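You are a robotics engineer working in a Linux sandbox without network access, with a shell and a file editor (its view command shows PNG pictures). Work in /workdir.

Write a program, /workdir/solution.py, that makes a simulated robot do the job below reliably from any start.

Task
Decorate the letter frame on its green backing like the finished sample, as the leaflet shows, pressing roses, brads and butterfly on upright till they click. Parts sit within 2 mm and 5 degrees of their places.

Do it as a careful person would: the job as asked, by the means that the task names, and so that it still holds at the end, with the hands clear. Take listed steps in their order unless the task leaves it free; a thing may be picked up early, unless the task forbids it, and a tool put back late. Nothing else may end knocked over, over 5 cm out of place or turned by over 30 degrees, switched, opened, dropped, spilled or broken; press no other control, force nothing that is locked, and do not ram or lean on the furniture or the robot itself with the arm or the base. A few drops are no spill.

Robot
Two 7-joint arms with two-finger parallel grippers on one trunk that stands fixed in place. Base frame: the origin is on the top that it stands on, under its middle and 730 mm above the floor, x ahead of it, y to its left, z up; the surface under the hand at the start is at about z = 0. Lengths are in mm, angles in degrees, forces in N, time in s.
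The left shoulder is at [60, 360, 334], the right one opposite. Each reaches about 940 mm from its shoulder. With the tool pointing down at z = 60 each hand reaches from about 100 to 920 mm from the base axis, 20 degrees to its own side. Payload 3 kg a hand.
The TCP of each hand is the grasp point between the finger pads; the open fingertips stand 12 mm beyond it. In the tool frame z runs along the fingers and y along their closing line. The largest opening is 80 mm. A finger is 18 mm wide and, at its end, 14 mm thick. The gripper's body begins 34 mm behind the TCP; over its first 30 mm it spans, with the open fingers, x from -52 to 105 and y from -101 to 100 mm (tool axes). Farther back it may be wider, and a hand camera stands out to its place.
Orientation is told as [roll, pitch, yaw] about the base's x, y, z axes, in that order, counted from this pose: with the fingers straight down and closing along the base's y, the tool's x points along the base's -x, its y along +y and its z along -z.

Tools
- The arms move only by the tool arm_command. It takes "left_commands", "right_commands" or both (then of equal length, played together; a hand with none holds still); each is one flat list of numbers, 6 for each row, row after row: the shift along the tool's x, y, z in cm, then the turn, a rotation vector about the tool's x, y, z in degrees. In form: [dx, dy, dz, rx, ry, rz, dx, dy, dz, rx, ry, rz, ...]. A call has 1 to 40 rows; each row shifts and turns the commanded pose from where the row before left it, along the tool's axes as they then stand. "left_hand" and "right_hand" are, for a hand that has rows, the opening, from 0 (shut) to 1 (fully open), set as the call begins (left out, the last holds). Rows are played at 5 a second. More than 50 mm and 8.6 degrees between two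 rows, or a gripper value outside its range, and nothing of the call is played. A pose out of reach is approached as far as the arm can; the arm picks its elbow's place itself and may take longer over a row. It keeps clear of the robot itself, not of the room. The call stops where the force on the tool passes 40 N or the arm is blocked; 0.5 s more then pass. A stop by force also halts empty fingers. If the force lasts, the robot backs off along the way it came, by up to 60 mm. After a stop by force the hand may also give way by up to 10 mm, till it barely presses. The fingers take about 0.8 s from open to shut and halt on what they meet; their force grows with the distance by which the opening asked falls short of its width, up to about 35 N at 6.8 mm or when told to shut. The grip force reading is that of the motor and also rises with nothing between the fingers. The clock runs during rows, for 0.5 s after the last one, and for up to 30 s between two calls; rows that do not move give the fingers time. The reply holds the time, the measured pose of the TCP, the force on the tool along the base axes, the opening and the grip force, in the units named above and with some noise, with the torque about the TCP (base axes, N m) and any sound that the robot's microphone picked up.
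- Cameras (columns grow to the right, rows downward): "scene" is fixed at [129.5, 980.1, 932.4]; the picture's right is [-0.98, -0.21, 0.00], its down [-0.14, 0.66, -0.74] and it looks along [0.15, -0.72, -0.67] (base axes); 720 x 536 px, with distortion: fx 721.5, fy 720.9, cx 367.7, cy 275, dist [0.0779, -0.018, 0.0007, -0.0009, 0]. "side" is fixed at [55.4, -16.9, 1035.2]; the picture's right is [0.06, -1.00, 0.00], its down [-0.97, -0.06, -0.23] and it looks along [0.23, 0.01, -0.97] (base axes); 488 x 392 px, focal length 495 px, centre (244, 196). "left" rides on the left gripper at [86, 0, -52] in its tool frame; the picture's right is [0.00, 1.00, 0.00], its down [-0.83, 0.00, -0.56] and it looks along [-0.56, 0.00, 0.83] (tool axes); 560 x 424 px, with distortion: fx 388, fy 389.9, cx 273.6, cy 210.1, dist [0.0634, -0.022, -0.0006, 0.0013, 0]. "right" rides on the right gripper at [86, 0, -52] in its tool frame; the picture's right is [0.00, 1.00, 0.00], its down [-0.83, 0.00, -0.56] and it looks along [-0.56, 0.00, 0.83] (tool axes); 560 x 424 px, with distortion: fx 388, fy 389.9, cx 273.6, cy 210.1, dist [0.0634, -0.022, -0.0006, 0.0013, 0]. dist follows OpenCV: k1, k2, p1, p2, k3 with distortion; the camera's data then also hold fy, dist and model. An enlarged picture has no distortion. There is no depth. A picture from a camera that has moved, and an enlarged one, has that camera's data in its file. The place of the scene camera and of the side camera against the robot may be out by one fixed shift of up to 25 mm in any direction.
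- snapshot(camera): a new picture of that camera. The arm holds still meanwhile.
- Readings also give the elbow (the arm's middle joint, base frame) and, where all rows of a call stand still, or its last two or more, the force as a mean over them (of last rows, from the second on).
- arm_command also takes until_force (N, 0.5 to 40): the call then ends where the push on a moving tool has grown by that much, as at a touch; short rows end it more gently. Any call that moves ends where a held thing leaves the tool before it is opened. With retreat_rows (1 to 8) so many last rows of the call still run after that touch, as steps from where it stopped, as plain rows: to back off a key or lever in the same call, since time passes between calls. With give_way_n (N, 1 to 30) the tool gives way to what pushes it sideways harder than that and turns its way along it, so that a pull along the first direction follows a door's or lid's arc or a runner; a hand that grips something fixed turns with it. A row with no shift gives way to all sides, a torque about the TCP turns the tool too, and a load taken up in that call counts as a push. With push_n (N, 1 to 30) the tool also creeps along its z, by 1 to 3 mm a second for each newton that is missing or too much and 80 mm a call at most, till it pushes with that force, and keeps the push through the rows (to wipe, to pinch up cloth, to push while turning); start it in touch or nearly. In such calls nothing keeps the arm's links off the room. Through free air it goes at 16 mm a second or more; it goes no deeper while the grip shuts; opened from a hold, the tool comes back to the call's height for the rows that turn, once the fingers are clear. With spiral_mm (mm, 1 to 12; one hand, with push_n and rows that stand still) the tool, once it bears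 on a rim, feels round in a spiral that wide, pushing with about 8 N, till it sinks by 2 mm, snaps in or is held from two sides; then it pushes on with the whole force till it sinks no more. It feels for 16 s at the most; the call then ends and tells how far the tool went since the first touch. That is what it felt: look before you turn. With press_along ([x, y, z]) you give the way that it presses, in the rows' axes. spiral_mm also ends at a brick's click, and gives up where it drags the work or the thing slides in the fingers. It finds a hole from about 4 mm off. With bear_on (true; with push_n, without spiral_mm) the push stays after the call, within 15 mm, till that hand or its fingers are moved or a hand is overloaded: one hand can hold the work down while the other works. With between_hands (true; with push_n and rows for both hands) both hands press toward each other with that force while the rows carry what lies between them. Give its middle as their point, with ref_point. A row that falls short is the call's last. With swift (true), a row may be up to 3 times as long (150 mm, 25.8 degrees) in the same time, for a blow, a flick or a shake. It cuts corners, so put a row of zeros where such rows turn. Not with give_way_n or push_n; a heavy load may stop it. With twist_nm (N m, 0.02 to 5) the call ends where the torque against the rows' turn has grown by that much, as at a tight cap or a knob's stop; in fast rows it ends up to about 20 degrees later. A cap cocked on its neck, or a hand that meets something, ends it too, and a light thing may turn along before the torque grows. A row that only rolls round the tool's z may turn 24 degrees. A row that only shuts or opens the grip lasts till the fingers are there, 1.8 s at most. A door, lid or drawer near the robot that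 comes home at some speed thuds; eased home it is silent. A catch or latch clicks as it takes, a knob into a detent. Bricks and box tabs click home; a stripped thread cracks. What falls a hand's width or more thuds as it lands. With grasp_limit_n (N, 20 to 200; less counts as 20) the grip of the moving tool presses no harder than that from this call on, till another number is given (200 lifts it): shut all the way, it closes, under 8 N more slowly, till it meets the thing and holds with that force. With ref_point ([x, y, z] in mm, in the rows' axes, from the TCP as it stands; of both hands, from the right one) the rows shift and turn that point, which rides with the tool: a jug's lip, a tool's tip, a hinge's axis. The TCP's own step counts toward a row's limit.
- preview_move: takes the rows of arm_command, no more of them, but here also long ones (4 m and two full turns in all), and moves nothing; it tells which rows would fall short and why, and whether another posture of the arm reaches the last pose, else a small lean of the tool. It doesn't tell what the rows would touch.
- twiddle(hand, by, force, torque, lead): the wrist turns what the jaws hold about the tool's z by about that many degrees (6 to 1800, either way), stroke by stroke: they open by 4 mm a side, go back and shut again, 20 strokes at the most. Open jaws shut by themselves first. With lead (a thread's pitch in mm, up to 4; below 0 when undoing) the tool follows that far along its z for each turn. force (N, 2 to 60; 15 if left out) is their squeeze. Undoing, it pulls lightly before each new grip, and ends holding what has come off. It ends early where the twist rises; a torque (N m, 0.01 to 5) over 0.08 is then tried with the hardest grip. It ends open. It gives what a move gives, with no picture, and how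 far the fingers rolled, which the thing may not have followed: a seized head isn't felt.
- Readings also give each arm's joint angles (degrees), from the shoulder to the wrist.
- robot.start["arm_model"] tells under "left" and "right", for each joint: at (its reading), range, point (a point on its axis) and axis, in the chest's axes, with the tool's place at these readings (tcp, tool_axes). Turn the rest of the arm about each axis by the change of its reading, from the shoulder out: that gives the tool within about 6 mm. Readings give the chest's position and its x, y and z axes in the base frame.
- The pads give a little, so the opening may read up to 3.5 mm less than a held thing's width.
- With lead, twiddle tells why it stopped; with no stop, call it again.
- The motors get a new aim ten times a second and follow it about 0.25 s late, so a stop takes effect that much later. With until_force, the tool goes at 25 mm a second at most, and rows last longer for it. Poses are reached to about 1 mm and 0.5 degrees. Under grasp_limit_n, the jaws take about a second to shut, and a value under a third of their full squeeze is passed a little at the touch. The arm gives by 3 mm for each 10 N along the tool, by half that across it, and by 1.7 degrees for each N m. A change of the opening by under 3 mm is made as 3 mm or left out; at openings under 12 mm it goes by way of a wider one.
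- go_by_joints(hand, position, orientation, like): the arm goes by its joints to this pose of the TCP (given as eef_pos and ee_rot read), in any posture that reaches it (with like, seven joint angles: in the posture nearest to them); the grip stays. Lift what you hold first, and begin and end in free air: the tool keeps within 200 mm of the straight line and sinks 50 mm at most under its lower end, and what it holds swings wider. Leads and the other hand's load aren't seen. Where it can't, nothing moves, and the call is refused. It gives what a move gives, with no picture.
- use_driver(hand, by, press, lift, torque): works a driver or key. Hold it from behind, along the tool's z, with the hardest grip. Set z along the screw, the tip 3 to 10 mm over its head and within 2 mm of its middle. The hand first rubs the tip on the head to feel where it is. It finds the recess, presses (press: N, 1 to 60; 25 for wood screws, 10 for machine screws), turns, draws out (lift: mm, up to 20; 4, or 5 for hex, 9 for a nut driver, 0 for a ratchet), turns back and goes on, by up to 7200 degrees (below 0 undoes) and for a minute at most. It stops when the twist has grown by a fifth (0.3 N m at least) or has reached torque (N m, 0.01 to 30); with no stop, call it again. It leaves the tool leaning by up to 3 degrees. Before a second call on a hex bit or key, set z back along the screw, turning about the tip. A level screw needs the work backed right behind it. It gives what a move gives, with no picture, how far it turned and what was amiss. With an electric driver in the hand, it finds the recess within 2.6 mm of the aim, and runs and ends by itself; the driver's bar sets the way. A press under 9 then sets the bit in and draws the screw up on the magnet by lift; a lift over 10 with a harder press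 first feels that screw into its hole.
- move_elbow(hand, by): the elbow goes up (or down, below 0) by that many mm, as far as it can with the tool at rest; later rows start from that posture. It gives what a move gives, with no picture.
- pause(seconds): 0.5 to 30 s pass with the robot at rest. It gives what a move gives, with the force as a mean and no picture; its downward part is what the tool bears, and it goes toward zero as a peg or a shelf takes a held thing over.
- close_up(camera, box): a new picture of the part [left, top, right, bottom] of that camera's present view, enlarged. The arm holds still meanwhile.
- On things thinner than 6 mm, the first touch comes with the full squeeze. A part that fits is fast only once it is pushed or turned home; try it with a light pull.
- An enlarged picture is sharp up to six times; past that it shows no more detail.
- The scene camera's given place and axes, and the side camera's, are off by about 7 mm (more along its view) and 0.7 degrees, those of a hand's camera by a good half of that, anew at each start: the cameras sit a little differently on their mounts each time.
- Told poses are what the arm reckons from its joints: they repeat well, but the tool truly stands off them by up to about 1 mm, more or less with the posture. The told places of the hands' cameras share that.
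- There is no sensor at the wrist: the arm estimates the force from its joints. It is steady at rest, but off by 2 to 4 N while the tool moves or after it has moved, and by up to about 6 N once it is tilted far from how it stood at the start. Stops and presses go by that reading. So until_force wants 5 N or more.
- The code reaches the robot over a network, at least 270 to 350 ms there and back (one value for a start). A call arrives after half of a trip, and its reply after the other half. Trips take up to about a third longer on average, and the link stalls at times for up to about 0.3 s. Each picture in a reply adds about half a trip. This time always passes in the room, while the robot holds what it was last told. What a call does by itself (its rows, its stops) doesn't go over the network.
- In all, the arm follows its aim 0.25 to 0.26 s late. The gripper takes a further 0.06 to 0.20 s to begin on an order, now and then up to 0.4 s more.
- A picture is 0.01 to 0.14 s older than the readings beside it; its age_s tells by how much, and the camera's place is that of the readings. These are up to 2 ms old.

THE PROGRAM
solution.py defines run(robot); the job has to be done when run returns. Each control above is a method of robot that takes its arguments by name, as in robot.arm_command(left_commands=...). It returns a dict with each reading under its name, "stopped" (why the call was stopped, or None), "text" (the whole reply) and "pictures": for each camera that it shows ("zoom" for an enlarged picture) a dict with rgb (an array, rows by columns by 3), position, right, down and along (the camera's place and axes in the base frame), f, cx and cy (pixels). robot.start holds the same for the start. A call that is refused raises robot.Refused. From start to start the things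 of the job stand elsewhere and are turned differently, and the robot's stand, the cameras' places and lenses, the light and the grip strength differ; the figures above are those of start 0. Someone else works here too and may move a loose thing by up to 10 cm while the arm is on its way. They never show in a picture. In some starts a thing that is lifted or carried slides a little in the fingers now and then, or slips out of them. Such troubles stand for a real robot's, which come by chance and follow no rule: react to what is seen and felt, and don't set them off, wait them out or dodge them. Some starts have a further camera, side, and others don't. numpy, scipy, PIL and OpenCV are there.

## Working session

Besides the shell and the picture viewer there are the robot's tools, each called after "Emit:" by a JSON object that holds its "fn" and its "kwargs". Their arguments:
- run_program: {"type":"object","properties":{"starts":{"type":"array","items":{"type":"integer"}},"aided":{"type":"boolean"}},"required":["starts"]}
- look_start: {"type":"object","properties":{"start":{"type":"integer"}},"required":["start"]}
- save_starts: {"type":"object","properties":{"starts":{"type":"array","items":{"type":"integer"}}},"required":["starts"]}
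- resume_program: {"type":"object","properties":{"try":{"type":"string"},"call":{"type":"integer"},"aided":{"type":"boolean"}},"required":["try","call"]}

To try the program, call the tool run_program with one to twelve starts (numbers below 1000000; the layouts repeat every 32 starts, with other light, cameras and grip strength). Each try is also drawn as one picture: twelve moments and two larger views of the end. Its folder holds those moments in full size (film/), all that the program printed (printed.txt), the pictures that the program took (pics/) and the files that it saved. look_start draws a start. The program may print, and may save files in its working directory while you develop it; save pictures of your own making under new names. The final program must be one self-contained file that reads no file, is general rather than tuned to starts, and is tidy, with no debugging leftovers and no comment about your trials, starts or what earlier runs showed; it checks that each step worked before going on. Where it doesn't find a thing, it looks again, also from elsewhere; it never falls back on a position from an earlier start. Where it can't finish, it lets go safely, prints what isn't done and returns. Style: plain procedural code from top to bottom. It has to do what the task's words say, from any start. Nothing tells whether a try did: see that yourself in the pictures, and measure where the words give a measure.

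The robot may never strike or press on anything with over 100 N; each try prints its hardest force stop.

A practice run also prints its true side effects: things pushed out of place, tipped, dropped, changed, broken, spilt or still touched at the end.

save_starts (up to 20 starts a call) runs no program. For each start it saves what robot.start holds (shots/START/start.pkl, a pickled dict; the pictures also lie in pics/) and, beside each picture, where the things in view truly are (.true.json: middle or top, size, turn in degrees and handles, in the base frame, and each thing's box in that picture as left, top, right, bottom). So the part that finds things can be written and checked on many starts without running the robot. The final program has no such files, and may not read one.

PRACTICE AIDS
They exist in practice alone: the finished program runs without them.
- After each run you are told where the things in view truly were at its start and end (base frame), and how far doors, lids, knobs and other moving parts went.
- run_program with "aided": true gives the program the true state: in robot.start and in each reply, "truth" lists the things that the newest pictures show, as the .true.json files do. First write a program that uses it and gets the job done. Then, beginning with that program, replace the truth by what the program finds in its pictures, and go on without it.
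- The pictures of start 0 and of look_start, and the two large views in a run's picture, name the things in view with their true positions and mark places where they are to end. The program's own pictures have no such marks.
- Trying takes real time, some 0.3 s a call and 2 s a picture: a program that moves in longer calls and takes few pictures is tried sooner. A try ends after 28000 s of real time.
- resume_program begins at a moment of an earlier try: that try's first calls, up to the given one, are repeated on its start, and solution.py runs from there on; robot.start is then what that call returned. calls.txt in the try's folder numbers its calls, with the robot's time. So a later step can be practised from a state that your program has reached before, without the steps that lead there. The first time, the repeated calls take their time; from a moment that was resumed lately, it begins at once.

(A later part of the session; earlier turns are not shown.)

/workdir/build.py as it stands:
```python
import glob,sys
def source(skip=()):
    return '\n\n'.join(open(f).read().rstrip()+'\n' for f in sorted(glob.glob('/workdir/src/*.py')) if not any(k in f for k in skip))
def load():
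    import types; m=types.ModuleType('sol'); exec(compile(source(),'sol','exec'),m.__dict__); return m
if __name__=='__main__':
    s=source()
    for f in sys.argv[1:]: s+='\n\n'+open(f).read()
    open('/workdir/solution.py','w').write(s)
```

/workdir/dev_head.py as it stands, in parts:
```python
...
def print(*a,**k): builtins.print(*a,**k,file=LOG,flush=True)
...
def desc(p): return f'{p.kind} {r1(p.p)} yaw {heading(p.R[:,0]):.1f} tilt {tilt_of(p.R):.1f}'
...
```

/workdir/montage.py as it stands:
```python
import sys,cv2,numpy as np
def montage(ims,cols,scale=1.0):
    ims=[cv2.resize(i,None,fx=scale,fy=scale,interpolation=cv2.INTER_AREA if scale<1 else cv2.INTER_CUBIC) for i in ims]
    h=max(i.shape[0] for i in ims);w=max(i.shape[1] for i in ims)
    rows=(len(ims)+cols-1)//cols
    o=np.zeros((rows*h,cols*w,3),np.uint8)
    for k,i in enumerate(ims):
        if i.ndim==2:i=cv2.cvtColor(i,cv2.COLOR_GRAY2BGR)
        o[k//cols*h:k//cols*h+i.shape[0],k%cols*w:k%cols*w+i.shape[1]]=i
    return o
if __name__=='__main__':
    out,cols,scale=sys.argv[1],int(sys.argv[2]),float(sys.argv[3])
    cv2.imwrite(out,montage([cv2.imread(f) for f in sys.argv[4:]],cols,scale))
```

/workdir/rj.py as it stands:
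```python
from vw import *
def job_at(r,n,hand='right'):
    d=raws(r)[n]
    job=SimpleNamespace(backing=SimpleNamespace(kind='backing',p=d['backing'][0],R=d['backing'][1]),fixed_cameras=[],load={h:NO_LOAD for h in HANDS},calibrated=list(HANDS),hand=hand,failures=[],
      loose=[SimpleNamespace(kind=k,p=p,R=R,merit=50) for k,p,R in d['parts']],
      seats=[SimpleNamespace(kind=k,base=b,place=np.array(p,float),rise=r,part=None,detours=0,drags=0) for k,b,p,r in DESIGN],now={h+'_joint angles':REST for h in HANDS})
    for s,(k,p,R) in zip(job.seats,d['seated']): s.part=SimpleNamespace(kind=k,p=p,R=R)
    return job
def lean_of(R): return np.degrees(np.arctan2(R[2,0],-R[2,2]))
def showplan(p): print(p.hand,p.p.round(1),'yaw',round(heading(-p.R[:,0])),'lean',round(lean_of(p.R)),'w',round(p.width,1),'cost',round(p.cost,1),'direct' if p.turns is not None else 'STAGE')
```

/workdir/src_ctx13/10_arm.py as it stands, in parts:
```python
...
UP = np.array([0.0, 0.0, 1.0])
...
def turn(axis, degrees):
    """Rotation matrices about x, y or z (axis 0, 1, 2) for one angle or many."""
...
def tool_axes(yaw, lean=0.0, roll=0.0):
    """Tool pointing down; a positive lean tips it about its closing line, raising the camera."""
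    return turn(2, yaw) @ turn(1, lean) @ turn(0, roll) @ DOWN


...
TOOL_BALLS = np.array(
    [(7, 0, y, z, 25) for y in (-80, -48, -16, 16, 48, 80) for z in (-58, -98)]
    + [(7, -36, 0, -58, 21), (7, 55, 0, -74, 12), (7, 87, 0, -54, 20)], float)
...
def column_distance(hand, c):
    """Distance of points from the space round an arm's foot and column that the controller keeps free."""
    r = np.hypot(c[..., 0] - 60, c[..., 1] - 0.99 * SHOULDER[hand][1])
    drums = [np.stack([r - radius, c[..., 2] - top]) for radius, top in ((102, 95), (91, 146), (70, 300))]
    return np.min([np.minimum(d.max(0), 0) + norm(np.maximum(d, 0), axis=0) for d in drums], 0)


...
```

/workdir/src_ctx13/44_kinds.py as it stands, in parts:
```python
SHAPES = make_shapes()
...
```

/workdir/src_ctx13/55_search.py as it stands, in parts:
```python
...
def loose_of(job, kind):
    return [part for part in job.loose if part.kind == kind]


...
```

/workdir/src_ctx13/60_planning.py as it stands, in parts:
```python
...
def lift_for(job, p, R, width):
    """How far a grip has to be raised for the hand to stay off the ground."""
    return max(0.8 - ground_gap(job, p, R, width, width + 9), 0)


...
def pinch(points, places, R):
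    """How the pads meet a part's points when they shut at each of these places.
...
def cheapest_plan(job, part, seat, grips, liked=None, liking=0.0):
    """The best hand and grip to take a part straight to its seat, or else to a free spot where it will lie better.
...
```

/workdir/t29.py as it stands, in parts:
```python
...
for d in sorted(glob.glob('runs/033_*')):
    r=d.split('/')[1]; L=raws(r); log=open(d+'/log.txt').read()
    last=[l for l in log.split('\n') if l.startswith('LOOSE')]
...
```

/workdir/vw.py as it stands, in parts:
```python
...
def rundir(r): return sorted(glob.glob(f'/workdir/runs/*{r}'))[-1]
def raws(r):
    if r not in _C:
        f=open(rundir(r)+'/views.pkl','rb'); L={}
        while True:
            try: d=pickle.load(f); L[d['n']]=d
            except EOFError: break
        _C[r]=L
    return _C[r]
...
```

```bash
cd /workdir
cat > t30.py <<'E'
from vw import *
out=pickle.load(open('runs/036_start186/probes.pkl','rb')); C=np.array([60,356.4,0])
for hand,ang,dyaw,lean,z,side,op,r in out:
    if r is None or 20<op<30 and z>22: continue
    o=turn(2,ang)[:,0]; R=tool_axes(ang+dyaw,lean); p=C+r*o+z*UP+side*R[:,1]
    balls=np.r_[TOOL_BALLS,[(7,0,s*(op/2+6),0,13) for s in(-1,0,1)]]
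    g=column_distance('left',p+balls[:,1:4]@R.T)-balls[:,4]; k=g.argmin()
    print(ang,dyaw,lean,z,side,op,r,'~' if r%2.5==0 else ' ','gap',g[k].round(1),balls[k,1:])
E
python3 t30.py; grep -hE "^ident" runs/03[2345]_*/log.txt | grep -v None | awk '{m=$(NF-2); sub("m","",m); if (m+0<26) print}' | wc -l; for d in runs/03[235]_*; do grep -HE "^ident" $d/log.txt | grep -v None | awk '{m=$(NF-2); sub("m","",m); if (m+0<26) print}' | sed -E 's/runs\///; s/\/log.txt//' | grep -vE "\] [a-z ]+ \[-?[0-9]{1,2}\.[0-9],"; done | cut -c1-140 | head -120
```

```text
-26 0 54 22 0.0 0.0 117.5 ~ gap -1.0 [ 87.   0. -54.  20.]
-26 0 54 30 0.0 0.0 117.25   gap -1.2 [ 87.   0. -54.  20.]
-26 0 54 40 0.0 0.0 117.0   gap -1.5 [ 87.   0. -54.  20.]
-26 0 54 47 0.0 0.0 115.5   gap -2.7 [ 87.   0. -54.  20.]
-26 0 54 55 0.0 0.0 115.25   gap 0.1 [ 87.   0. -54.  20.]
-26 0 54 70 0.0 0.0 115.25   gap 0.3 [ 0.  0.  0. 13.]
-26 0 45 22 0.0 0.0 132.75   gap -1.6 [ 87.   0. -54.  20.]
-26 0 50 22 0.0 0.0 124.0   gap -1.6 [ 87.   0. -54.  20.]
-26 0 58 26 0.0 0.0 110.0 ~ gap -5.0 [ 0.  0.  0. 13.]
-26 0 62 32 0.0 0.0 115.0 ~ gap -0.0 [ 0.  0.  0. 13.]
-26 0 70 42 0.0 0.0 114.5   gap -0.5 [ 0.  0.  0. 13.]
-26 0 25 22 0.0 0.0 169.75   gap -2.7 [ 87.   0. -54.  20.]
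-26 -45 54 22 0.0 0.0 120.0 ~ gap 0.8 [ 0. -6.  0. 13.]
-26 -30 54 22 0.0 0.0 119.75   gap 1.9 [ 0. -6.  0. 13.]
-26 -15 54 22 0.0 0.0 119.0   gap 0.8 [ 87.   0. -54.  20.]
-26 15 54 22 0.0 0.0 119.0   gap 0.8 [ 87.   0. -54.  20.]
-26 30 54 22 0.0 0.0 119.75   gap 1.9 [ 0.  6.  0. 13.]
-26 45 54 22 0.0 0.0 120.0 ~ gap 0.8 [ 0.  6.  0. 13.]
-60 0 54 22 0.0 0.0 114.5   gap -4.0 [ 87.   0. -54.  20.]
-45 0 54 22 0.0 0.0 116.75   gap -1.7 [ 87.   0. -54.  20.]
-10 0 54 22 0.0 0.0 117.5 ~ gap -1.0 [ 87.   0. -54.  20.]
-26 0 54 22 0.0 22.9 117.5 ~ gap -1.0 [ 87.   0. -54.  20.]
-26 0 45 22 0.0 22.9 132.75   gap -1.6 [ 87.   0. -54.  20.]
-26 0 50 22 0.0 22.9 124.0   gap -1.6 [ 87.   0. -54.  20.]
-26 0 25 22 0.0 22.9 169.75   gap -2.7 [ 87.   0. -54.  20.]
-26 -45 54 22 0.0 22.9 120.0 ~ gap -6.6 [  0.   -17.45   0.    13.  ]
-26 -30 54 22 0.0 22.9 119.75   gap -3.0 [  0.   -17.45   0.    13.  ]
-26 -15 54 22 0.0 22.9 119.0   gap 0.7 [  0.   -17.45   0.    13.  ]
-26 15 54 22 0.0 22.9 119.0   gap 0.7 [ 0.   17.45  0.   13.  ]
-26 30 54 22 0.0 22.9 119.75   gap -3.0 [ 0.   17.45  0.   13.  ]
-26 45 54 22 0.0 22.9 120.0 ~ gap -6.6 [ 0.   17.45  0.   13.  ]
-60 0 54 22 0.0 22.9 114.5   gap -4.0 [ 87.   0. -54.  20.]
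-45 0 54 22 0.0 22.9 116.75   gap -1.7 [ 87.   0. -54.  20.]
-10 0 54 22 0.0 22.9 117.5 ~ gap -1.0 [ 87.   0. -54.  20.]
-26 0 54 22 -47 80.0 110.0 ~ gap -5.0 [ 0. 46.  0. 13.]
-26 15 54 22 -47 80.0 102.5 ~ gap -12.2 [ 0. 46.  0. 13.]
-26 26 54 22 -47 80.0 102.5 ~ gap -12.1 [ 0. 46.  0. 13.]
-26 40 54 22 -47 80.0 105.25   gap -9.1 [ 0. 46.  0. 13.]
-26 0 45 22 -47 80.0 127.5 ~ gap 3.3 [ 87.   0. -54.  20.]
-26 15 45 22 -47 80.0 112.5 ~ gap -2.2 [ 0. 46.  0. 13.]
-26 26 45 22 -47 80.0 105.0 ~ gap -9.6 [ 0. 46.  0. 13.]
-26 40 45 22 -47 80.0 110.0 ~ gap -4.4 [ 0. 46.  0. 13.]
-26 0 35 22 -47 80.0 142.5 ~ gap 1.5 [ 87.   0. -54.  20.]
-26 15 35 22 -47 80.0 127.5 ~ gap 4.2 [ 87.   0. -54.  20.]
-26 26 35 22 -47 80.0 113.75   gap -0.8 [ 0. 46.  0. 13.]
-26 40 35 22 -47 80.0 113.75   gap -0.6 [ 0. 46.  0. 13.]
-26 0 25 22 -47 80.0 162.25   gap -1.0 [ 87.   0. -54.  20.]
-26 15 25 22 -47 80.0 142.5 ~ gap -0.3 [ 87.   0. -54.  20.]
-26 26 25 22 -47 80.0 125.0 ~ gap -0.8 [ 87.   0. -54.  20.]
-26 40 25 22 -47 80.0 121.25   gap -1.3 [  0.  80. -58.  25.]
-26 15 0 20 -47 80.0 175.0 ~ gap 1.5 [ 87.   0. -54.  20.]
-26 26 0 20 -47 80.0 142.5 ~ gap -5.1 [ 87.   0. -54.  20.]
-26 40 0 20 -47 80.0 140.75   gap -4.8 [  0.  80. -58.  25.]
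-26 15 -11 20 -47 80.0 182.5 ~ gap 2.0 [ 87.   0. -54.  20.]
-26 26 -11 20 -47 80.0 147.5 ~ gap -4.4 [ 87.   0. -54.  20.]
-26 40 -11 20 -47 80.0 153.5   gap -1.9 [  0.  80. -58.  25.]
-26 26 -22 21 -47 80.0 163.25   gap -2.7 [  0.  80. -98.  25.]
-26 40 -22 21 -47 80.0 168.25   gap -1.1 [  0.  80. -98.  25.]
-26 26 -26 22 -47 80.0 169.0   gap -4.1 [  0.  80. -98.  25.]
-26 40 -26 22 -47 80.0 173.5   gap -2.0 [  0.  80. -98.  25.]
182
032_start130:ident 10 11 [229.0,101.0,6.0] steel brad [234.0,98.4,6.0] yaw 132.4 tilt 5.9 m23 s0.55 o0.05
032_start130:ident 41 11 [523.0,-547.0,0.0] pearl [531.8,-549.8,8.7] yaw -104.5 tilt 102.1 m13 s0.57 o0.16
032_start130:ident 308 1 [255.0,-8.0,14.0] collar [261.1,-3.5,30.2] yaw 16.5 tilt 53.2 m24 s0.49 o0.07
032_start130:ident 309 1 [233.0,-7.0,6.0] collar [263.6,-7.2,22.1] yaw 19.9 tilt 52.7 m19 s0.45 o0.07
032_start130:ident 310 1 [240.0,-14.0,14.0] collar [261.1,-3.8,30.0] yaw 19.5 tilt 51.7 m22 s0.49 o0.08
032_start130:ident 312 1 [238.0,-12.0,14.0] collar [261.8,-4.6,27.3] yaw 13.6 tilt 53.4 m17 s0.44 o0.08
032_start130:ident 313 1 [242.0,-16.0,14.0] collar [261.1,-3.3,30.2] yaw 19.9 tilt 53.8 m24 s0.49 o0.08
032_start130:ident 314 1 [242.0,-13.0,14.0] collar [259.2,-4.6,27.2] yaw 11.4 tilt 53.4 m18 s0.45 o0.09
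032_start149:ident 9 11 [162.0,258.0,0.0] pearl [161.1,255.1,15.3] yaw -162.6 tilt 179.1 m19 s0.59 o0.01
032_start151:ident 14 11 [336.0,76.0,6.0] pearl [337.7,72.0,21.1] yaw -44.8 tilt 163.5 m18 s0.55 o0.09
032_start156:ident 10 11 [164.0,164.0,0.0] pearl [162.4,159.0,0.0] yaw 2.8 tilt 6.4 m16 s0.59 o0.01
032_start156:ident 149 1 [298.0,128.0,6.0] brass brad [301.9,128.2,15.4] yaw -89.0 tilt 90.9 m14 s0.93 o0.34
032_start156:ident 149 11 [298.0,128.0,6.0] brass brad [301.9,128.2,15.4] yaw -89.0 tilt 90.9 m14 s0.93 o0.34
032_start156:ident 154 1 [274.0,147.0,6.0] brass brad [278.2,146.7,14.9] yaw -93.4 tilt 86.8 m24 s0.92 o0.29
032_start156:ident 154 11 [274.0,147.0,6.0] brass brad [278.2,146.7,14.9] yaw -93.4 tilt 86.8 m24 s0.92 o0.29
032_start156:ident 159 1 [274.0,159.0,6.0] brass brad [278.1,159.2,14.9] yaw -89.6 tilt 86.7 m24 s0.92 o0.29
032_start156:ident 159 11 [274.0,159.0,6.0] brass brad [278.1,159.2,14.9] yaw -89.6 tilt 86.7 m24 s0.92 o0.29
032_start156:ident 166 11 [271.0,161.0,6.0] brass brad [278.0,161.8,14.7] yaw -87.3 tilt 89.4 m25 s0.88 o0.06
032_start156:ident 170 11 [270.0,161.0,6.0] brass brad [278.5,160.8,15.1] yaw -86.9 tilt 92.8 m22 s0.82 o0.12
032_start156:ident 172 1 [273.0,161.0,6.0] brass brad [277.3,161.8,15.4] yaw -87.3 tilt 90.8 m17 s0.91 o0.32
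032_start156:ident 172 11 [273.0,161.0,6.0] brass brad [277.3,161.8,15.4] yaw -87.3 tilt 90.8 m17 s0.91 o0.32
032_start88:ident 18 11 [488.0,62.0,6.0] pearl [486.1,62.2,6.0] yaw 3.4 tilt 2.3 m23 s0.74 o0.06
032_start88:ident 159 11 [295.0,130.0,6.0] pearl [303.0,128.7,13.0] yaw -90.5 tilt 90.8 m17 s0.63 o0.08
032_start88:ident 188 1 [286.0,6.0,22.0] steel brad [276.1,-14.3,26.9] yaw -93.9 tilt 35.9 m24 s0.57 o0.05
032_start88:ident 221 11 [294.0,131.0,6.0] steel brad [302.2,131.8,15.1] yaw -89.7 tilt 91.8 m15 s0.69 o0.03
032_start88:ident 222 1 [297.0,132.0,6.0] steel brad [301.3,130.9,15.0] yaw -90.0 tilt 90.8 m18 s0.73 o0.09
033_start130:ident 10 11 [229.0,101.0,6.0] steel brad [236.1,97.8,5.9] yaw 130.9 tilt 4.4 m20 s0.52 o0.04
033_start130:ident 13 11 [211.0,32.0,6.0] pearl [210.5,27.4,6.0] yaw 4.6 tilt 0.5 m15 s0.83 o0.07
033_start139:ident 40 11 [161.0,-238.0,0.0] teal rose [162.8,-232.4,6.1] yaw 98.3 tilt 59.0 m24 s0.59 o0.11
033_start143:ident 16 11 [444.0,-77.0,6.0] pearl [442.1,-74.4,6.0] yaw -0.7 tilt 4.6 m25 s0.79 o0.08
033_start151:ident 14 11 [338.0,68.0,6.0] pearl [337.3,70.5,21.1] yaw 166.7 tilt 158.7 m19 s0.59 o0.09
033_start151:ident 29 11 [314.0,-214.0,6.0] pearl [310.0,-214.3,6.1] yaw 5.1 tilt 8.7 m24 s0.75 o0.10
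033_start151:ident 167 11 [336.0,70.0,6.0] steel brad [336.0,72.6,5.3] yaw 107.8 tilt 1.3 m25 s0.59 o0.06
033_start156:ident 10 11 [164.0,164.0,0.0] pearl [163.9,162.0,14.5] yaw -78.8 tilt 152.7 m19 s0.61 o0.01
033_start164:ident 17 11 [488.0,194.0,6.0] pearl [486.7,194.9,6.0] yaw -1.3 tilt 0.6 m22 s0.73 o0.04
033_start168:ident 20 11 [159.0,-48.0,0.0] pearl [158.4,-44.1,0.0] yaw -3.4 tilt 1.1 m25 s0.81 o0.02
033_start168:ident 22 11 [522.0,-284.0,0.0] cream rose [539.4,-315.1,0.0] yaw -98.8 tilt 9.2 m24 s0.42 o0.15
033_start172:ident 18 11 [486.0,-89.0,6.0] pearl [484.0,-90.4,6.0] yaw 2.2 tilt 1.2 m17 s0.62 o0.07
035_start174:ident 116 1 [435.0,-278.0,22.0] pearl [440.0,-276.1,21.8] yaw -0.3 tilt 1.8 m25 s0.87 o0.01
035_start175:ident 17 11 [444.0,-77.0,6.0] pearl [440.8,-75.2,6.1] yaw -2.8 tilt 8.2 m25 s0.79 o0.07
035_start175:ident 19 11 [485.0,-166.0,6.0] pearl [482.7,-165.9,6.0] yaw 5.3 tilt 0.9 m25 s0.79 o0.04
035_start175:ident 20 11 [522.0,-318.0,0.0] steel brad [537.1,-327.9,10.1] yaw 154.8 tilt 102.4 m15 s0.63 o0.10
035_start175:ident 21 11 [523.0,-322.0,0.0] steel brad [536.9,-327.8,10.1] yaw 154.9 tilt 102.6 m15 s0.64 o0.10
035_start180:ident 14 11 [487.0,48.0,6.0] pearl [486.0,47.3,5.9] yaw 5.7 tilt 1.0 m20 s0.67 o0.05
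035_start185:ident 11 11 [197.0,268.0,0.0] pearl [194.8,268.1,0.0] yaw 0.5 tilt 1.2 m23 s0.79 o0.01
035_start185:ident 35 11 [522.0,-299.0,0.0] steel brad [536.5,-284.2,0.1] yaw 9.4 tilt 9.0 m21 s0.52 o0.01
035_start185:ident 38 11 [521.0,-303.0,0.0] steel brad [536.4,-283.9,0.0] yaw 20.5 tilt 1.1 m17 s0.48 o0.01
035_start185:ident 39 11 [522.0,-295.0,0.0] steel brad [540.3,-282.4,5.2] yaw 41.3 tilt 39.8 m19 s0.49 o0.01
035_start186:ident 122 11 [161.0,309.0,0.0] pearl [161.4,304.2,0.3] yaw 8.2 tilt 14.9 m24 s0.80 o0.03
035_start186:ident 141 1 [255.0,127.0,22.0] pearl [254.6,142.6,32.8] yaw 179.2 tilt 116.6 m15 s0.62 o0.16
035_start186:ident 142 1 [255.0,149.0,22.0] pearl [258.9,150.1,37.2] yaw -29.9 tilt 166.0 m17 s0.62 o0.14
035_start186:ident 143 1 [257.0,150.0,22.0] pearl [255.2,153.1,30.8] yaw 3.7 tilt 102.9 m19 s0.71 o0.16
035_start186:ident 145 1 [257.0,147.0,22.0] pearl [254.3,152.8,31.1] yaw 4.9 tilt 107.1 m20 s0.69 o0.12
035_start186:ident 148 1 [241.0,183.0,14.0] pearl [256.0,175.2,23.6] yaw -0.5 tilt 109.1 m14 s0.57 o0.17
035_start186:ident 149 1 [256.0,168.0,22.0] pearl [256.6,172.0,30.7] yaw -5.3 tilt 103.5 m15 s0.59 o0.13
035_start186:ident 154 1 [254.0,170.0,22.0] pearl [249.6,153.6,29.7] yaw 88.9 tilt 94.4 m14 s0.61 o0.16
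035_start186:ident 155 1 [257.0,154.0,22.0] pearl [252.3,147.3,33.6] yaw 88.6 tilt 122.6 m18 s0.64 o0.11
035_start186:ident 157 1 [257.0,147.0,22.0] pearl [251.9,145.7,33.4] yaw 88.6 tilt 122.0 m19 s0.67 o0.11
035_start186:ident 159 1 [256.0,145.0,22.0] pearl [255.5,155.6,29.7] yaw 4.3 tilt 94.5 m21 s0.70 o0.03
035_start186:ident 160 1 [256.0,148.0,22.0] pearl [255.3,153.7,30.9] yaw 4.0 tilt 104.1 m19 s0.71 o0.16
035_start186:ident 162 1 [256.0,148.0,22.0] pearl [264.5,159.1,30.0] yaw 17.3 tilt 96.8 m16 s0.61 o0.12
035_start186:ident 163 1 [256.0,148.0,22.0] pearl [259.6,159.2,30.1] yaw -5.0 tilt 98.3 m20 s0.70 o0.12
035_start186:ident 164 1 [259.0,152.0,22.0] pearl [255.1,153.9,30.7] yaw 3.8 tilt 102.3 m19 s0.71 o0.16
035_start186:ident 166 1 [257.0,148.0,22.0] pearl [251.9,151.3,30.0] yaw 0.8 tilt 98.0 m13 s0.56 o0.11
035_start186:ident 170 1 [255.0,169.0,22.0] pearl [249.4,154.3,29.6] yaw 90.0 tilt 93.5 m14 s0.61 o0.16
035_start186:ident 171 1 [257.0,154.0,22.0] pearl [258.1,167.7,29.8] yaw 72.3 tilt 95.3 m14 s0.57 o0.11
035_start186:ident 171 11 [257.0,154.0,22.0] pearl [258.1,167.7,29.8] yaw 72.3 tilt 95.3 m14 s0.57 o0.11
035_start186:ident 172 1 [265.0,165.0,22.0] pearl [250.6,154.5,30.5] yaw 85.7 tilt 101.5 m16 s0.63 o0.15
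035_start186:ident 174 1 [257.0,154.0,22.0] pearl [259.6,159.4,29.8] yaw -4.3 tilt 96.1 m20 s0.69 o0.12
035_start186:ident 175 1 [259.0,152.0,22.0] pearl [256.5,153.8,31.0] yaw 3.7 tilt 104.8 m19 s0.69 o0.16
035_start186:ident 177 1 [257.0,147.0,22.0] pearl [253.6,153.9,30.5] yaw 2.9 tilt 102.8 m22 s0.73 o0.12
035_start189:ident 12 11 [327.0,269.0,0.0] pearl [329.6,269.7,0.1] yaw -8.7 tilt 0.8 m24 s0.84 o0.02
035_start190:ident 14 11 [263.0,230.0,6.0] brass brad [261.9,225.1,5.5] yaw 125.4 tilt 6.5 m25 s0.63 o0.15
```

```bash
cd /workdir && cat > t31.py <<'E'
from rj import *
for r,n,p in (('035_start161',47,None),('033_start129',None,None),('035_start175',None,None)):
    L=raws(r)
    log=open(rundir(r)+'/log.txt').read().split('\n')
    k=[i for i,l in enumerate(log) if l.startswith('hold') and 'curled' in l][0]
    print('\n'.join(l[:170] for l in log[k-9:k+4]))
    n=int(log[k].split()[1]); job=job_at(r,n); part=loose_of(job,'curled swirl')[0]; tcp,R=L[n]['tool']
    pts=SHAPES[part.kind].walls@part.R.T+part.p
    print(desc(part),'pinch',[a.round(2) for a in pinch(pts,tcp[None],R)],'lift',lift_for(job,tcp,R,28))
    for g in (usual_grips,grips_by_form):
        pl=cheapest_plan(job,part,job.seats[1],g(job,part)); showplan(pl); print('   pinch',[a.round(2) for a in pinch(pts,pl.p[None],pl.R)])
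E
python3 t31.py; grep -hE "^plan" runs/03[35]_*/log.txt | awk '{c=$(NF-1); if (c+0>42) print}' | grep -v "swirl\|collar" | awk '{k=$2 $3 substr($0,index($0,"["),5); if (k!=last) print; last=k}' | cut -c1-120 | head -50
```

```text
  [100] t205.3 go_ r [165.8,-513.2,126.3] [19.2,51.0,-57.4] F[-0.3,0.1,1.4] o80.0/0.0 [30,69,-84,154,52,111,-55]  
  [101] t206.4 arm r [165.9,-513.1,126.2] [19.2,51.1,-57.4] F[-0.3,0.1,1.4] o80.0/0.1   
ident 45 1 [164.0,-426.0,0.0] curled swirl [165.2,-422.0,0.7] yaw -162.2 tilt 21.0 m92 s0.78 o0.07
plan curled swirl right [168.1,-444.3,19.8] yaw -61 lean 49 w 28.5 cost 31.9 STAGE
  [103] t217.0 arm r [168.5,-463.9,60.7] [11.8,48.5,-61.3] F[-2.1,0.6,-0.4] o37.6/0.1  {'right_hand': 0.47} 
measure [45, 46] curled swirl [164.9,-422.9,3.9] yaw -161.2 tilt 23.0 s0.79 moved [-0.09,0.94,-2.52] [0.4,2.2,-0.3]
plan curled swirl right [167.1,-441.6,19.9] yaw -61 lean 49 w 28.7 cost 33.9 STAGE
  [105] t228.4 arm r [166.0,-442.0,20.4] [11.9,48.5,-61.2] F[-1.0,-1.0,3.0] o37.6/0.1  {'until_force': 8.0, 'right_hand': 0.47} 
  [106] t231.0 arm r [166.0,-442.0,20.5] [11.9,48.5,-61.2] F[-0.9,-1.1,3.2] o27.2/23.3  {'grasp_limit_n': 25, 'right_hand': 0.26} 
hold 47 curled swirl shift [0.77,0.03,-0.2] turn [-0.9,-1.4,0.2] s0.83 at [-0.1,2.1,24.9] axis [0.736,-0.268,-0.622]
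  [108] t233.4 arm r [168.9,-466.9,84.7] [11.8,48.3,-61.3] F[-1.5,-0.5,-0.5] o19.4/0.0   stopped in row 5 (right hand): the held thing left the tool; the commanded pose i
Setback: the curled swirl has slipped out of the fingers
  [109] t235.3 arm r [168.8,-466.8,84.5] [11.8,48.3,-61.3] F[-2.8,1.2,1.2] o27.4/0.0  {'right_hand': 0.34} 
curled swirl [ 164.5 -423.     3.8] yaw -161.2 tilt 23.0 pinch [array([0.01], dtype=float32), array([28.66], dtype=float32), array([2.1], dtype=float32), array([0.11], dtype=float32)] lift 0
right [ 160.4 -410.7   22.7] yaw -27 lean 54 w 12.3 cost 155.4 STAGE
   pinch [array([-1.77], dtype=float32), array([13.86], dtype=float32), array([-0.38], dtype=float32), array([0.5], dtype=float32)]
right [ 165.1 -442.8   19.6] yaw -80 lean 52 w 27.1 cost 46.1 STAGE
   pinch [array([0.], dtype=float32), array([27.14], dtype=float32), array([2.99], dtype=float32), array([0.17], dtype=float32)]
  [100] t187.5 go_ r [149.7,-509.5,123.7] [12.7,51.2,-80.2] F[0.8,-0.8,1.0] o49.6/0.2 [25,76,-85,157,58,118,-49]  
  [101] t188.6 arm r [149.6,-509.4,123.7] [12.6,51.3,-80.3] F[1.1,-0.8,1.1] o49.6/0.1   
ident 46 1 [162.0,-424.0,0.0] curled swirl [164.0,-422.7,0.6] yaw -162.4 tilt 19.9 m83 s0.73 o0.08
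plan curled swirl right [164.3,-440.3,19.5] yaw -80 lean 52 w 27.2 cost 69.9 STAGE
  [103] t197.6 arm r [159.3,-459.0,59.8] [12.8,51.2,-80.1] F[-2.0,-0.7,1.0] o36.0/0.1  {'right_hand': 0.45} 
measure [46, 47] curled swirl [163.9,-423.1,2.9] yaw -161.5 tilt 22.4 s0.75 moved [-0.12,-0.59,1.96] [-0.9,-1.1,0.1]
plan curled swirl right [164.4,-442.9,19.6] yaw -80 lean 52 w 27.2 cost 35.9 STAGE
  [105] t208.4 arm r [165.0,-442.0,20.1] [12.8,51.1,-80.1] F[1.2,-2.3,1.9] o36.0/0.0  {'until_force': 8.0, 'right_hand': 0.45} 
  [106] t211.2 arm r [165.0,-442.0,20.1] [12.8,51.1,-80.1] F[1.1,-2.3,2.0] o25.6/23.6  {'grasp_limit_n': 25, 'right_hand': 0.25} 
hold 48 curled swirl shift [0.67,-0.31,-0.54] turn [0.8,-0.5,-1.4] s0.76 at [-0.5,-3.1,24.9] axis [0.668,-0.226,-0.709]
  [108] t214.3 arm r [152.2,-500.2,133.8] [12.8,51.1,-80.1] F[0.1,-1.7,1.0] o25.6/23.2   
  [109] t215.5 arm r [152.2,-500.2,133.7] [12.8,51.1,-80.1] F[0.0,-1.8,1.0] o25.6/23.6   
hold 49 curled swirl shift [-2.98,0.34,1.54] turn [-3.3,-14.2,-4.8] s0.87 at [-4.1,-2.3,25.4] axis [0.797,-0.323,-0.511]
curled swirl [ 164.5 -423.1    3. ] yaw -161.5 tilt 22.4 pinch [array([-0.02], dtype=float32), array([27.17], dtype=float32), array([1.99], dtype=float32), array([0.15], dtype=float32)] lift 0
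plan teal rose left [161.6,-253.6,22.1] yaw 12 lean 45 w 25.1 cost 66.1 STAGE
plan teal rose left [160.6,-254.4,22.2] yaw 13 lean 45 w 25.0 cost 63.7 STAGE
plan teal rose right [157.7,-281.3,22.7] yaw 53 lean 54 w 23.1 cost 73.2 STAGE
plan teal rose right [156.3,-282.1,22.7] yaw 53 lean 54 w 23.1 cost 73.1 STAGE
plan pearl left [495.9,-72.7,18.8] yaw -17 lean 0 w 15.9 cost 92.7 STAGE
plan teal rose left [153.2,-233.0,20.8] yaw 3 lean 25 w 23.6 cost 58.8 STAGE
plan teal rose left [154.0,-232.4,21.5] yaw 5 lean 25 w 23.6 cost 55.7 STAGE
plan cream rose left [157.3,-249.8,23.3] yaw 4 lean 45 w 35.8 cost 55.3 STAGE
plan pearl right [158.1,159.9,18.8] yaw 19 lean 0 w 14.0 cost 56.4 STAGE
plan brass brad left [153.3,-26.7,16.9] yaw 20 lean -11 w 19.6 cost 43.3 STAGE
plan pearl right [157.3,-51.5,16.9] yaw 14 lean -11 w 15.9 cost 57.8 STAGE
plan pearl left [157.2,-52.0,16.9] yaw 14 lean -11 w 15.8 cost 60.4 STAGE
plan pearl left [155.5,-52.4,16.9] yaw 16 lean -11 w 15.9 cost 51.3 STAGE
plan pearl left [156.8,-50.7,15.2] yaw 0 lean 0 w 14.0 cost 62.3 STAGE
plan pearl left [157.1,-50.3,15.1] yaw 0 lean 0 w 14.0 cost 59.3 STAGE
plan pearl left [156.2,-48.5,16.9] yaw -15 lean -11 w 15.9 cost 60.2 STAGE
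plan teal rose left [162.5,-253.9,22.1] yaw 12 lean 45 w 25.1 cost 66.0 STAGE
plan teal rose left [161.4,-254.5,21.1] yaw 13 lean 45 w 25.1 cost 63.5 STAGE
plan teal rose left [225.0,-68.5,21.3] yaw 16 lean 52 w 29.0 cost 56.6 STAGE
plan teal rose left [226.1,-67.4,22.7] yaw 17 lean 54 w 29.0 cost 51.3 STAGE
plan teal rose left [224.1,-70.7,21.3] yaw -41 lean 52 w 26.6 cost 57.2 STAGE
plan teal rose left [225.4,-70.7,22.7] yaw -38 lean 54 w 26.4 cost 43.2 STAGE
plan teal rose right [287.7,-167.1,21.3] yaw -46 lean 52 w 29.1 cost 62.9 STAGE
plan teal rose right [288.9,-166.8,22.7] yaw -43 lean 54 w 28.9 cost 59.1 STAGE
plan teal rose right [287.9,-167.5,22.7] yaw -52 lean 54 w 29.1 cost 52.7 STAGE
plan pearl left [148.9,26.0,14.4] yaw -15 lean -11 w 15.9 cost 65.4 STAGE
plan pearl left [149.0,26.9,14.4] yaw -16 lean -11 w 15.9 cost 53.8 STAGE
plan pearl left [148.8,26.9,14.4] yaw -16 lean -11 w 15.8 cost 51.9 STAGE
plan pearl left [153.9,24.9,15.7] yaw -1 lean 25 w 14.0 cost 70.6 STAGE
plan pearl right [166.0,300.4,22.7] yaw -27 lean 54 w 14 cost 89.3 STAGE
plan pearl left [166.8,302.4,22.7] yaw -26 lean 54 w 14 cost 93.7 STAGE
plan pearl left [259.1,151.3,37.1] yaw 42 lean 54 w 17.7 cost 66.6 STAGE
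plan pearl left [255.2,145.5,37.5] yaw -121 lean 54 w 15.3 cost 52.5 STAGE
plan pearl right [253.9,146.3,34.8] yaw 52 lean 0 w 17.7 cost 117.4 STAGE
plan pearl right [255.5,165.6,34.8] yaw 87 lean 0 w 14.0 cost 116.6 STAGE
plan pearl right [260.6,148.7,36.3] yaw -166 lean -11 w 15.6 cost 43.7 STAGE
plan pearl right [256.6,145.3,37.5] yaw 0 lean 25 w 14.0 cost 45.6 STAGE
plan pearl left [255.1,144.3,37.5] yaw -100 lean 49 w 15.8 cost 73.1 STAGE
plan pearl right [254.3,145.9,34.8] yaw 65 lean 0 w 17.1 cost 72.3 STAGE
plan pearl right [259.1,148.0,34.8] yaw 160 lean 0 w 17.8 cost 78.8 STAGE
plan pearl right [254.3,146.1,34.8] yaw 66 lean 0 w 17.1 cost 115.0 STAGE
plan pearl right [253.6,146.5,34.8] yaw 56 lean 0 w 17.7 cost 85.2 STAGE
plan pearl right [258.8,152.6,34.8] yaw 162 lean 0 w 15.8 cost 141.5 STAGE
plan pearl left [255.1,143.8,37.3] yaw -100 lean 52 w 15.8 cost 42.5 STAGE
plan pearl right [253.6,147.0,34.8] yaw 35 lean 0 w 17.8 cost 73.3 STAGE
plan pearl right [252.5,147.0,34.8] yaw 35 lean 0 w 17.8 cost 69.5 STAGE
plan pearl right [253.0,147.0,34.8] yaw 38 lean 0 w 17.8 cost 74.4 STAGETraceback (most recent call last):
  File "/workdir/t31.py", line 11, in <module>
    pl=cheapest_plan(job,part,job.seats[1],g(job,part)); showplan(pl); print('   pinch',[a.round(2) for a in pinch(pts,pl.p[None],pl.R)])
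                                                         ~~~~~~~~^^^^
  File "/workdir/rj.py", line 10, in showplan
    def showplan(p): print(p.hand,p.p.round(1),'yaw',round(heading(-p.R[:,0])),'lean',round(lean_of(p.R)),'w',round(p.width,1),'cost',round(p.cost,1),'direct' if p.turns is not None else 'STAGE')
                           ^^^^^^
AttributeError: 'types.SimpleNamespace' object has no attribute 'hand'
```

```bash
cd /workdir && wc -l src/* && cat src/55_search.py
```

```text
    13 src/00_head.py
   196 src/10_arm.py
   240 src/20_motion.py
    92 src/30_pictures.py
   125 src/35_edges.py
    59 src/40_tables.py
    93 src/42_shapes.py
    53 src/44_kinds.py
    75 src/45_fitting.py
   177 src/50_spotting.py
   246 src/55_search.py
   319 src/60_planning.py
   249 src/70_handling.py
   127 src/80_seating.py
   145 src/90_run.py
  2209 total
# ---------------------------------------------------------------- looking round

SMALL_KINDS = [kind for kind in KINDS if kind != "frame"]
OVERVIEW = [(34, 0, 430), (20, 14, 400), (45, -11, 400)]
NEARER = [(34, 0, 300), (45, -11, 300), (15, 19, 300)]
PIXELS = np.stack(np.meshgrid(np.arange(560), np.arange(420)), -1)


def backing_axes(job, points):
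    return (points - job.backing.p) @ job.backing.R


def level_at(job, points, margin=0.0):
    """The height of the table, the mat, the backing in its jig or the frame under each point."""
    q, m = backing_axes(job, points), 2 * margin
    level = np.where(within(q, 196 + m, 236 + m), 14.0, 6.0 * within(q, 720 + m, 320 + m, 0, -20))
    if job.seats[0].part:
        level[within(q, 164 + m, 204 + m) & ~within(q, 76 - m, 112 - m, 0, 4)] = 22.0
    return level


def grounded(job, point):
    return np.r_[point[:2], level_at(job, point[None])]


def seated_parts(job):
    return [seat.part for seat in job.seats if seat.part]


def find_backing(job):
    """Finds the backing roughly, from above."""
    views = []
    for hand, y, yaw in (("left", -30, 0), ("right", -150, 30), ("left", 150, -30)):
        try:
            stand_to_see(job, [hand], np.array([320.0, y, 0]), OVERVIEW, [yaw, yaw - 30, yaw + 30])
            views.append(photograph(job, hand))
            job.backing.p, job.backing.R = spot_backing(views)
            return
        except Setback as trouble:
            print(f"Looking for the backing again: {trouble}")
    raise Setback("the backing was not found")


def calibrate_hand(job, hand):
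    """Looks at the backing from five sides to learn the camera's mounting and colour cast, and the arm's offset."""
    views = []
    for yaws, stance in (([-90, -75, -105], (30, 0, 300)), ([-60, -75, -90, -45], (0, 40, 200)), ([0, 15, -15], (0, 34, 200)),
                         ([60, 75, 90, 45], (0, 40, 200)), ([90, 75, 60], (30, 0, 220))):
        try:
            stand_to_see(job, [hand], job.backing.p, [stance], np.add(yaws, 35 * MIRROR[hand]))
            views.append(photograph(job, hand))
        except Setback as trouble:
            print(f"One view of the backing is left out: {trouble}")
    fits = [calibrate(views, job.backing.p, job.backing.R @ turn(2, flip)) for flip in (0, 180) if len(views) > 2]
    fix, (p, R), agreement = max(fits, key=lambda fit: fit[2], default=(None, (None, None), 0))
    if agreement < 0.5:
        raise Setback(f"the {hand} camera could not be calibrated")
    orange = shape_of([], at_heights(rectangle(76, 112, 0, 4), 0))
    for view in views:
        correct(view, fix)
    job.cast[hand] += np.median([tint_under(view, outline_of(view, orange, p, R)) for view in views], 0) - ORANGE_TINT
    job.fix[hand], job.backing.R = fix, R
    if not job.calibrated:
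        job.backing.p = np.r_[p[:2], 14.0]
    job.bias[hand] += job.backing.p - p
    job.aim[hand] = (job.aim[hand][0] + job.backing.p - p, job.aim[hand][1])
    job.calibrated.append(hand)


def open_table(job, view):
    """A mask of where a picture shows the table, short of the display and the robot's feet."""
    places = on_level(view, PIXELS, 8)
    free = (view.hidden == 0) & (room_distance(job, places) > 2) & (places[..., 0] > -40) & in_picture(view, PIXELS, 10)
    for z in (8, 70):
        for hand in HANDS:
            free &= column_distance(hand, on_level(view, PIXELS, z)) > -8 - z / 3
    return free


def busy_spots(view):
    """For each pixel, how much the picture round it changes in every direction, as it does at a small part."""
    tones = cv2.GaussianBlur(np.log(cv2.medianBlur(view.rgb, 5).astype(np.float32) + 20), (0, 0), 1.4)
    gx, gy = (cv2.Sobel(tones, -1, dx, 1 - dx, scale=1 / 8) for dx in (1, 0))
    size = (gx * gx + gy * gy).sum(2) + 0.025 ** 2
    xx, xy, yy = (cv2.GaussianBlur((a * b).sum(2) / size, (0, 0), 5) for a, b in ((gx, gx), (gx, gy), (gy, gy)))
    return (xx + yy) / 2 - np.hypot((xx - yy) / 2, xy)


def middle_of(part):
    return part.p + part.R @ SHAPES[part.kind].middle


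def covers(part, point):
    q = (point - part.p) @ part.R
    if part.kind == "frame":
        return within(q, 170, 210) and not within(q, 66, 102, 0, 4)
    return norm((point - middle_of(part))[:2]) < 0.6 * SHAPES[part.kind].radius + 3


def footprint(part, centre):
    """A plan of a part in cells of a millimetre, round a point."""
    shape = SHAPES[part.kind]
    return paint(np.zeros((300, 300), np.uint8), shape, (shape.cloud @ part.R.T + part.p - centre)[:, :2] + 150)


def exclude_each_other(a, b):
    """Whether two guesses claim the same spot. Two clear ones of different kinds may lie side by side."""
    if a.kind == b.kind == "frame":
        return True
    if not covers(a, middle_of(b)) and not covers(b, middle_of(a)):
        return False
    first, second = footprint(a, a.p), footprint(b, a.p)
    return a.kind == b.kind or min(a.share, b.share) < 0.55 or (first & second).sum() > 0.2 * min(first.sum(), second.sum())


def note_part(job, part):
    """Adds a part to the loose ones, unless a likelier one is known in the same place."""
    if any(norm(middle_of(other) - middle_of(part)) < 7 for other in seated_parts(job)[1:]):
        return
    rivals = [other for other in job.loose if exclude_each_other(part, other)]
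    if all(other.merit < part.merit for other in rivals):
        for rival in rivals:
            forget(job, rival)
        job.loose.append(part)


def on_work(job, points):
    return within(backing_axes(job, points), 212, 252)


def in_the_open(job, point):
    """Whether a part can lie here, short of the display and the robot's feet."""
    return room_distance(job, point) > 6 and min(column_distance(hand, point) for hand in HANDS) > (-12 if point[0] > 100 else 15)


def loose_of(job, kind):
    return [part for part in job.loose if part.kind == kind]


def shortage(job, kind):
    """How many more parts of a kind are needed than are known."""
    return sum(seat.kind == kind and not seat.part for seat in job.seats) - len(loose_of(job, kind))


def survey(job, hand, wanted):
    """Finds the loose parts in a hand camera's present view, enlarging every spot that is not yet explained.

    If one kind is wanted, the work is searched too, and the search ends with the first part of that kind.
    """
    view = photograph(job, hand)
    known = len(loose_of(job, wanted))
    frame = None if job.seats[0].part else spot_frame(view)
    if frame and within(backing_axes(job, frame.p), 1000, 560):
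        note_part(job, frame)
    places = on_level(view, PIXELS, 12)
    spots = busy_spots(view) * open_table(job, view)
    spots *= spots > 0.24
    if wanted:
        spots *= (without(view, seated_parts(job)[1:], 3).hidden == 0) / (1 + norm(places - job.lost_at, axis=2) / 150)
    else:
        spots *= ~on_work(job, places)
    for _ in range(30):
        spots[without(view, job.loose, 9).hidden > 0] = 0
        if spots.max() == 0 or len(loose_of(job, wanted)) > known:
            return
        peak = np.array(np.unravel_index(spots.argmax(), spots.shape)[::-1])
        point = grounded(job, on_level(view, peak, 12))
        point = grounded(job, on_level(view, peak, point[2] + 6))
        kinds = [wanted] if wanted in SMALL_KINDS and on_work(job, point) else SMALL_KINDS
        part = identify(without(photograph(job, hand, point, 130), job.loose), kinds, point, 12)
        if part and in_the_open(job, middle_of(part)) and (part.share > 0.52 or not on_work(job, point)):
            note_part(job, part)
        cv2.circle(spots, peak.tolist(), 3 if part and not covers(part, point) else 12, 0, -1)


def look_over(job, hands, point, stances, yaws, wanted=None):
    try:
        survey(job, stand_to_see(job, hands, point, stances, yaws)[0], wanted)
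    except Setback as trouble:
        print(f"One look over the table is left out: {trouble}")


def sweep(job, hand):
    """Looks over a hand's half of the table."""
    for side in (345, 115):
        point = np.array([300.0, job.backing.p[1] - MIRROR[hand] * side, 0])
        look_over(job, [hand], point, OVERVIEW, MIRROR[hand] * np.array([90, 75, 105, -90]))


def loose_part(job, kind):
    """The loose part of a kind to take next.

    While too few are known it looks where one was just lost, then at the parts that may have been mistaken, and then all over.
    """
    def look(point, stances):
        look_over(job, job.calibrated, point, stances, job.random.integers(0, 360, 8), kind)

    if job.lost_at is not None:
        for stances in (OVERVIEW, NEARER):
            if shortage(job, kind) > 0:
                look(job.lost_at, stances)
    doubtful = sorted((part for part in job.loose if shortage(job, part.kind) < 0), key=merit_of)
    for part in doubtful[:6]:
        if shortage(job, kind) > 0:
            lose(job, part, part.p)
            look(job.lost_at, NEARER)
    places = [np.array([x, job.backing.p[1] + y, 0]) for x in (170, 420) for y in (-450, -220, 0, 220, 450)]
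    for place in sorted(places, key=lambda place: place[0] if job.lost_at is None else norm(place - job.lost_at)):
        if shortage(job, kind) > 0:
            job.lost_at = place
            look(place, NEARER)
    job.lost_at = None
    return max(loose_of(job, kind), key=lambda part: (on_work(job, part.p), part.merit), default=None)


def carry_work(job, base, p, R):
    """Gives the backing or the frame a new pose, and takes the rest of the work along."""
    origin, turned = base.p, turn(2, heading(R[:, 0]) - heading(base.R[:, 0]))
    for part in [job.backing] + seated_parts(job):
        part.p, part.R = p + turned @ (part.p - origin), turned @ part.R


def fit_board(job, board, views, reach):
    """The pose of the backing or the frame in these pictures, past whatever sits on it; and the share of its edges seen."""
    views = [without(view, [part for part in seated_parts(job) if part is not board]) for view in views]
    p, R = np.r_[board.p[:2], 14.0], turn(2, heading(board.R[:, 0]))
    return refine(views, SHAPES[board.kind], p, R, [0.3, 0.3, 10, 50, 50, 0.3], (reach, reach, 1.5, 1, 1, 0.6, 0.4, 0.4))


def locate_work(job, views, reach):
    """Measures the work anew, as the arm now stands; tells whether it shows where it should."""
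    base = job.seats[0].part or job.backing
    p, R, share = fit_board(job, base, views, reach)
    if share > 0.35:
        carry_work(job, base, p, R)
    return share > 0.35


def find_work(job):
    """Finds the work anew from above, in case it has been shifted."""
    hand = stand_to_see(job, job.calibrated, job.backing.p, OVERVIEW)[0]
    view = photograph(job, hand)
    frame = spot_frame(without(view, job.loose)) if job.seats[0].part else None
    if frame:
        carry_work(job, job.seats[0].part, np.r_[frame.p[:2], 14.0], turn(2, heading(frame.R[:, 0])))
    locate_work(job, [view], 4)
```

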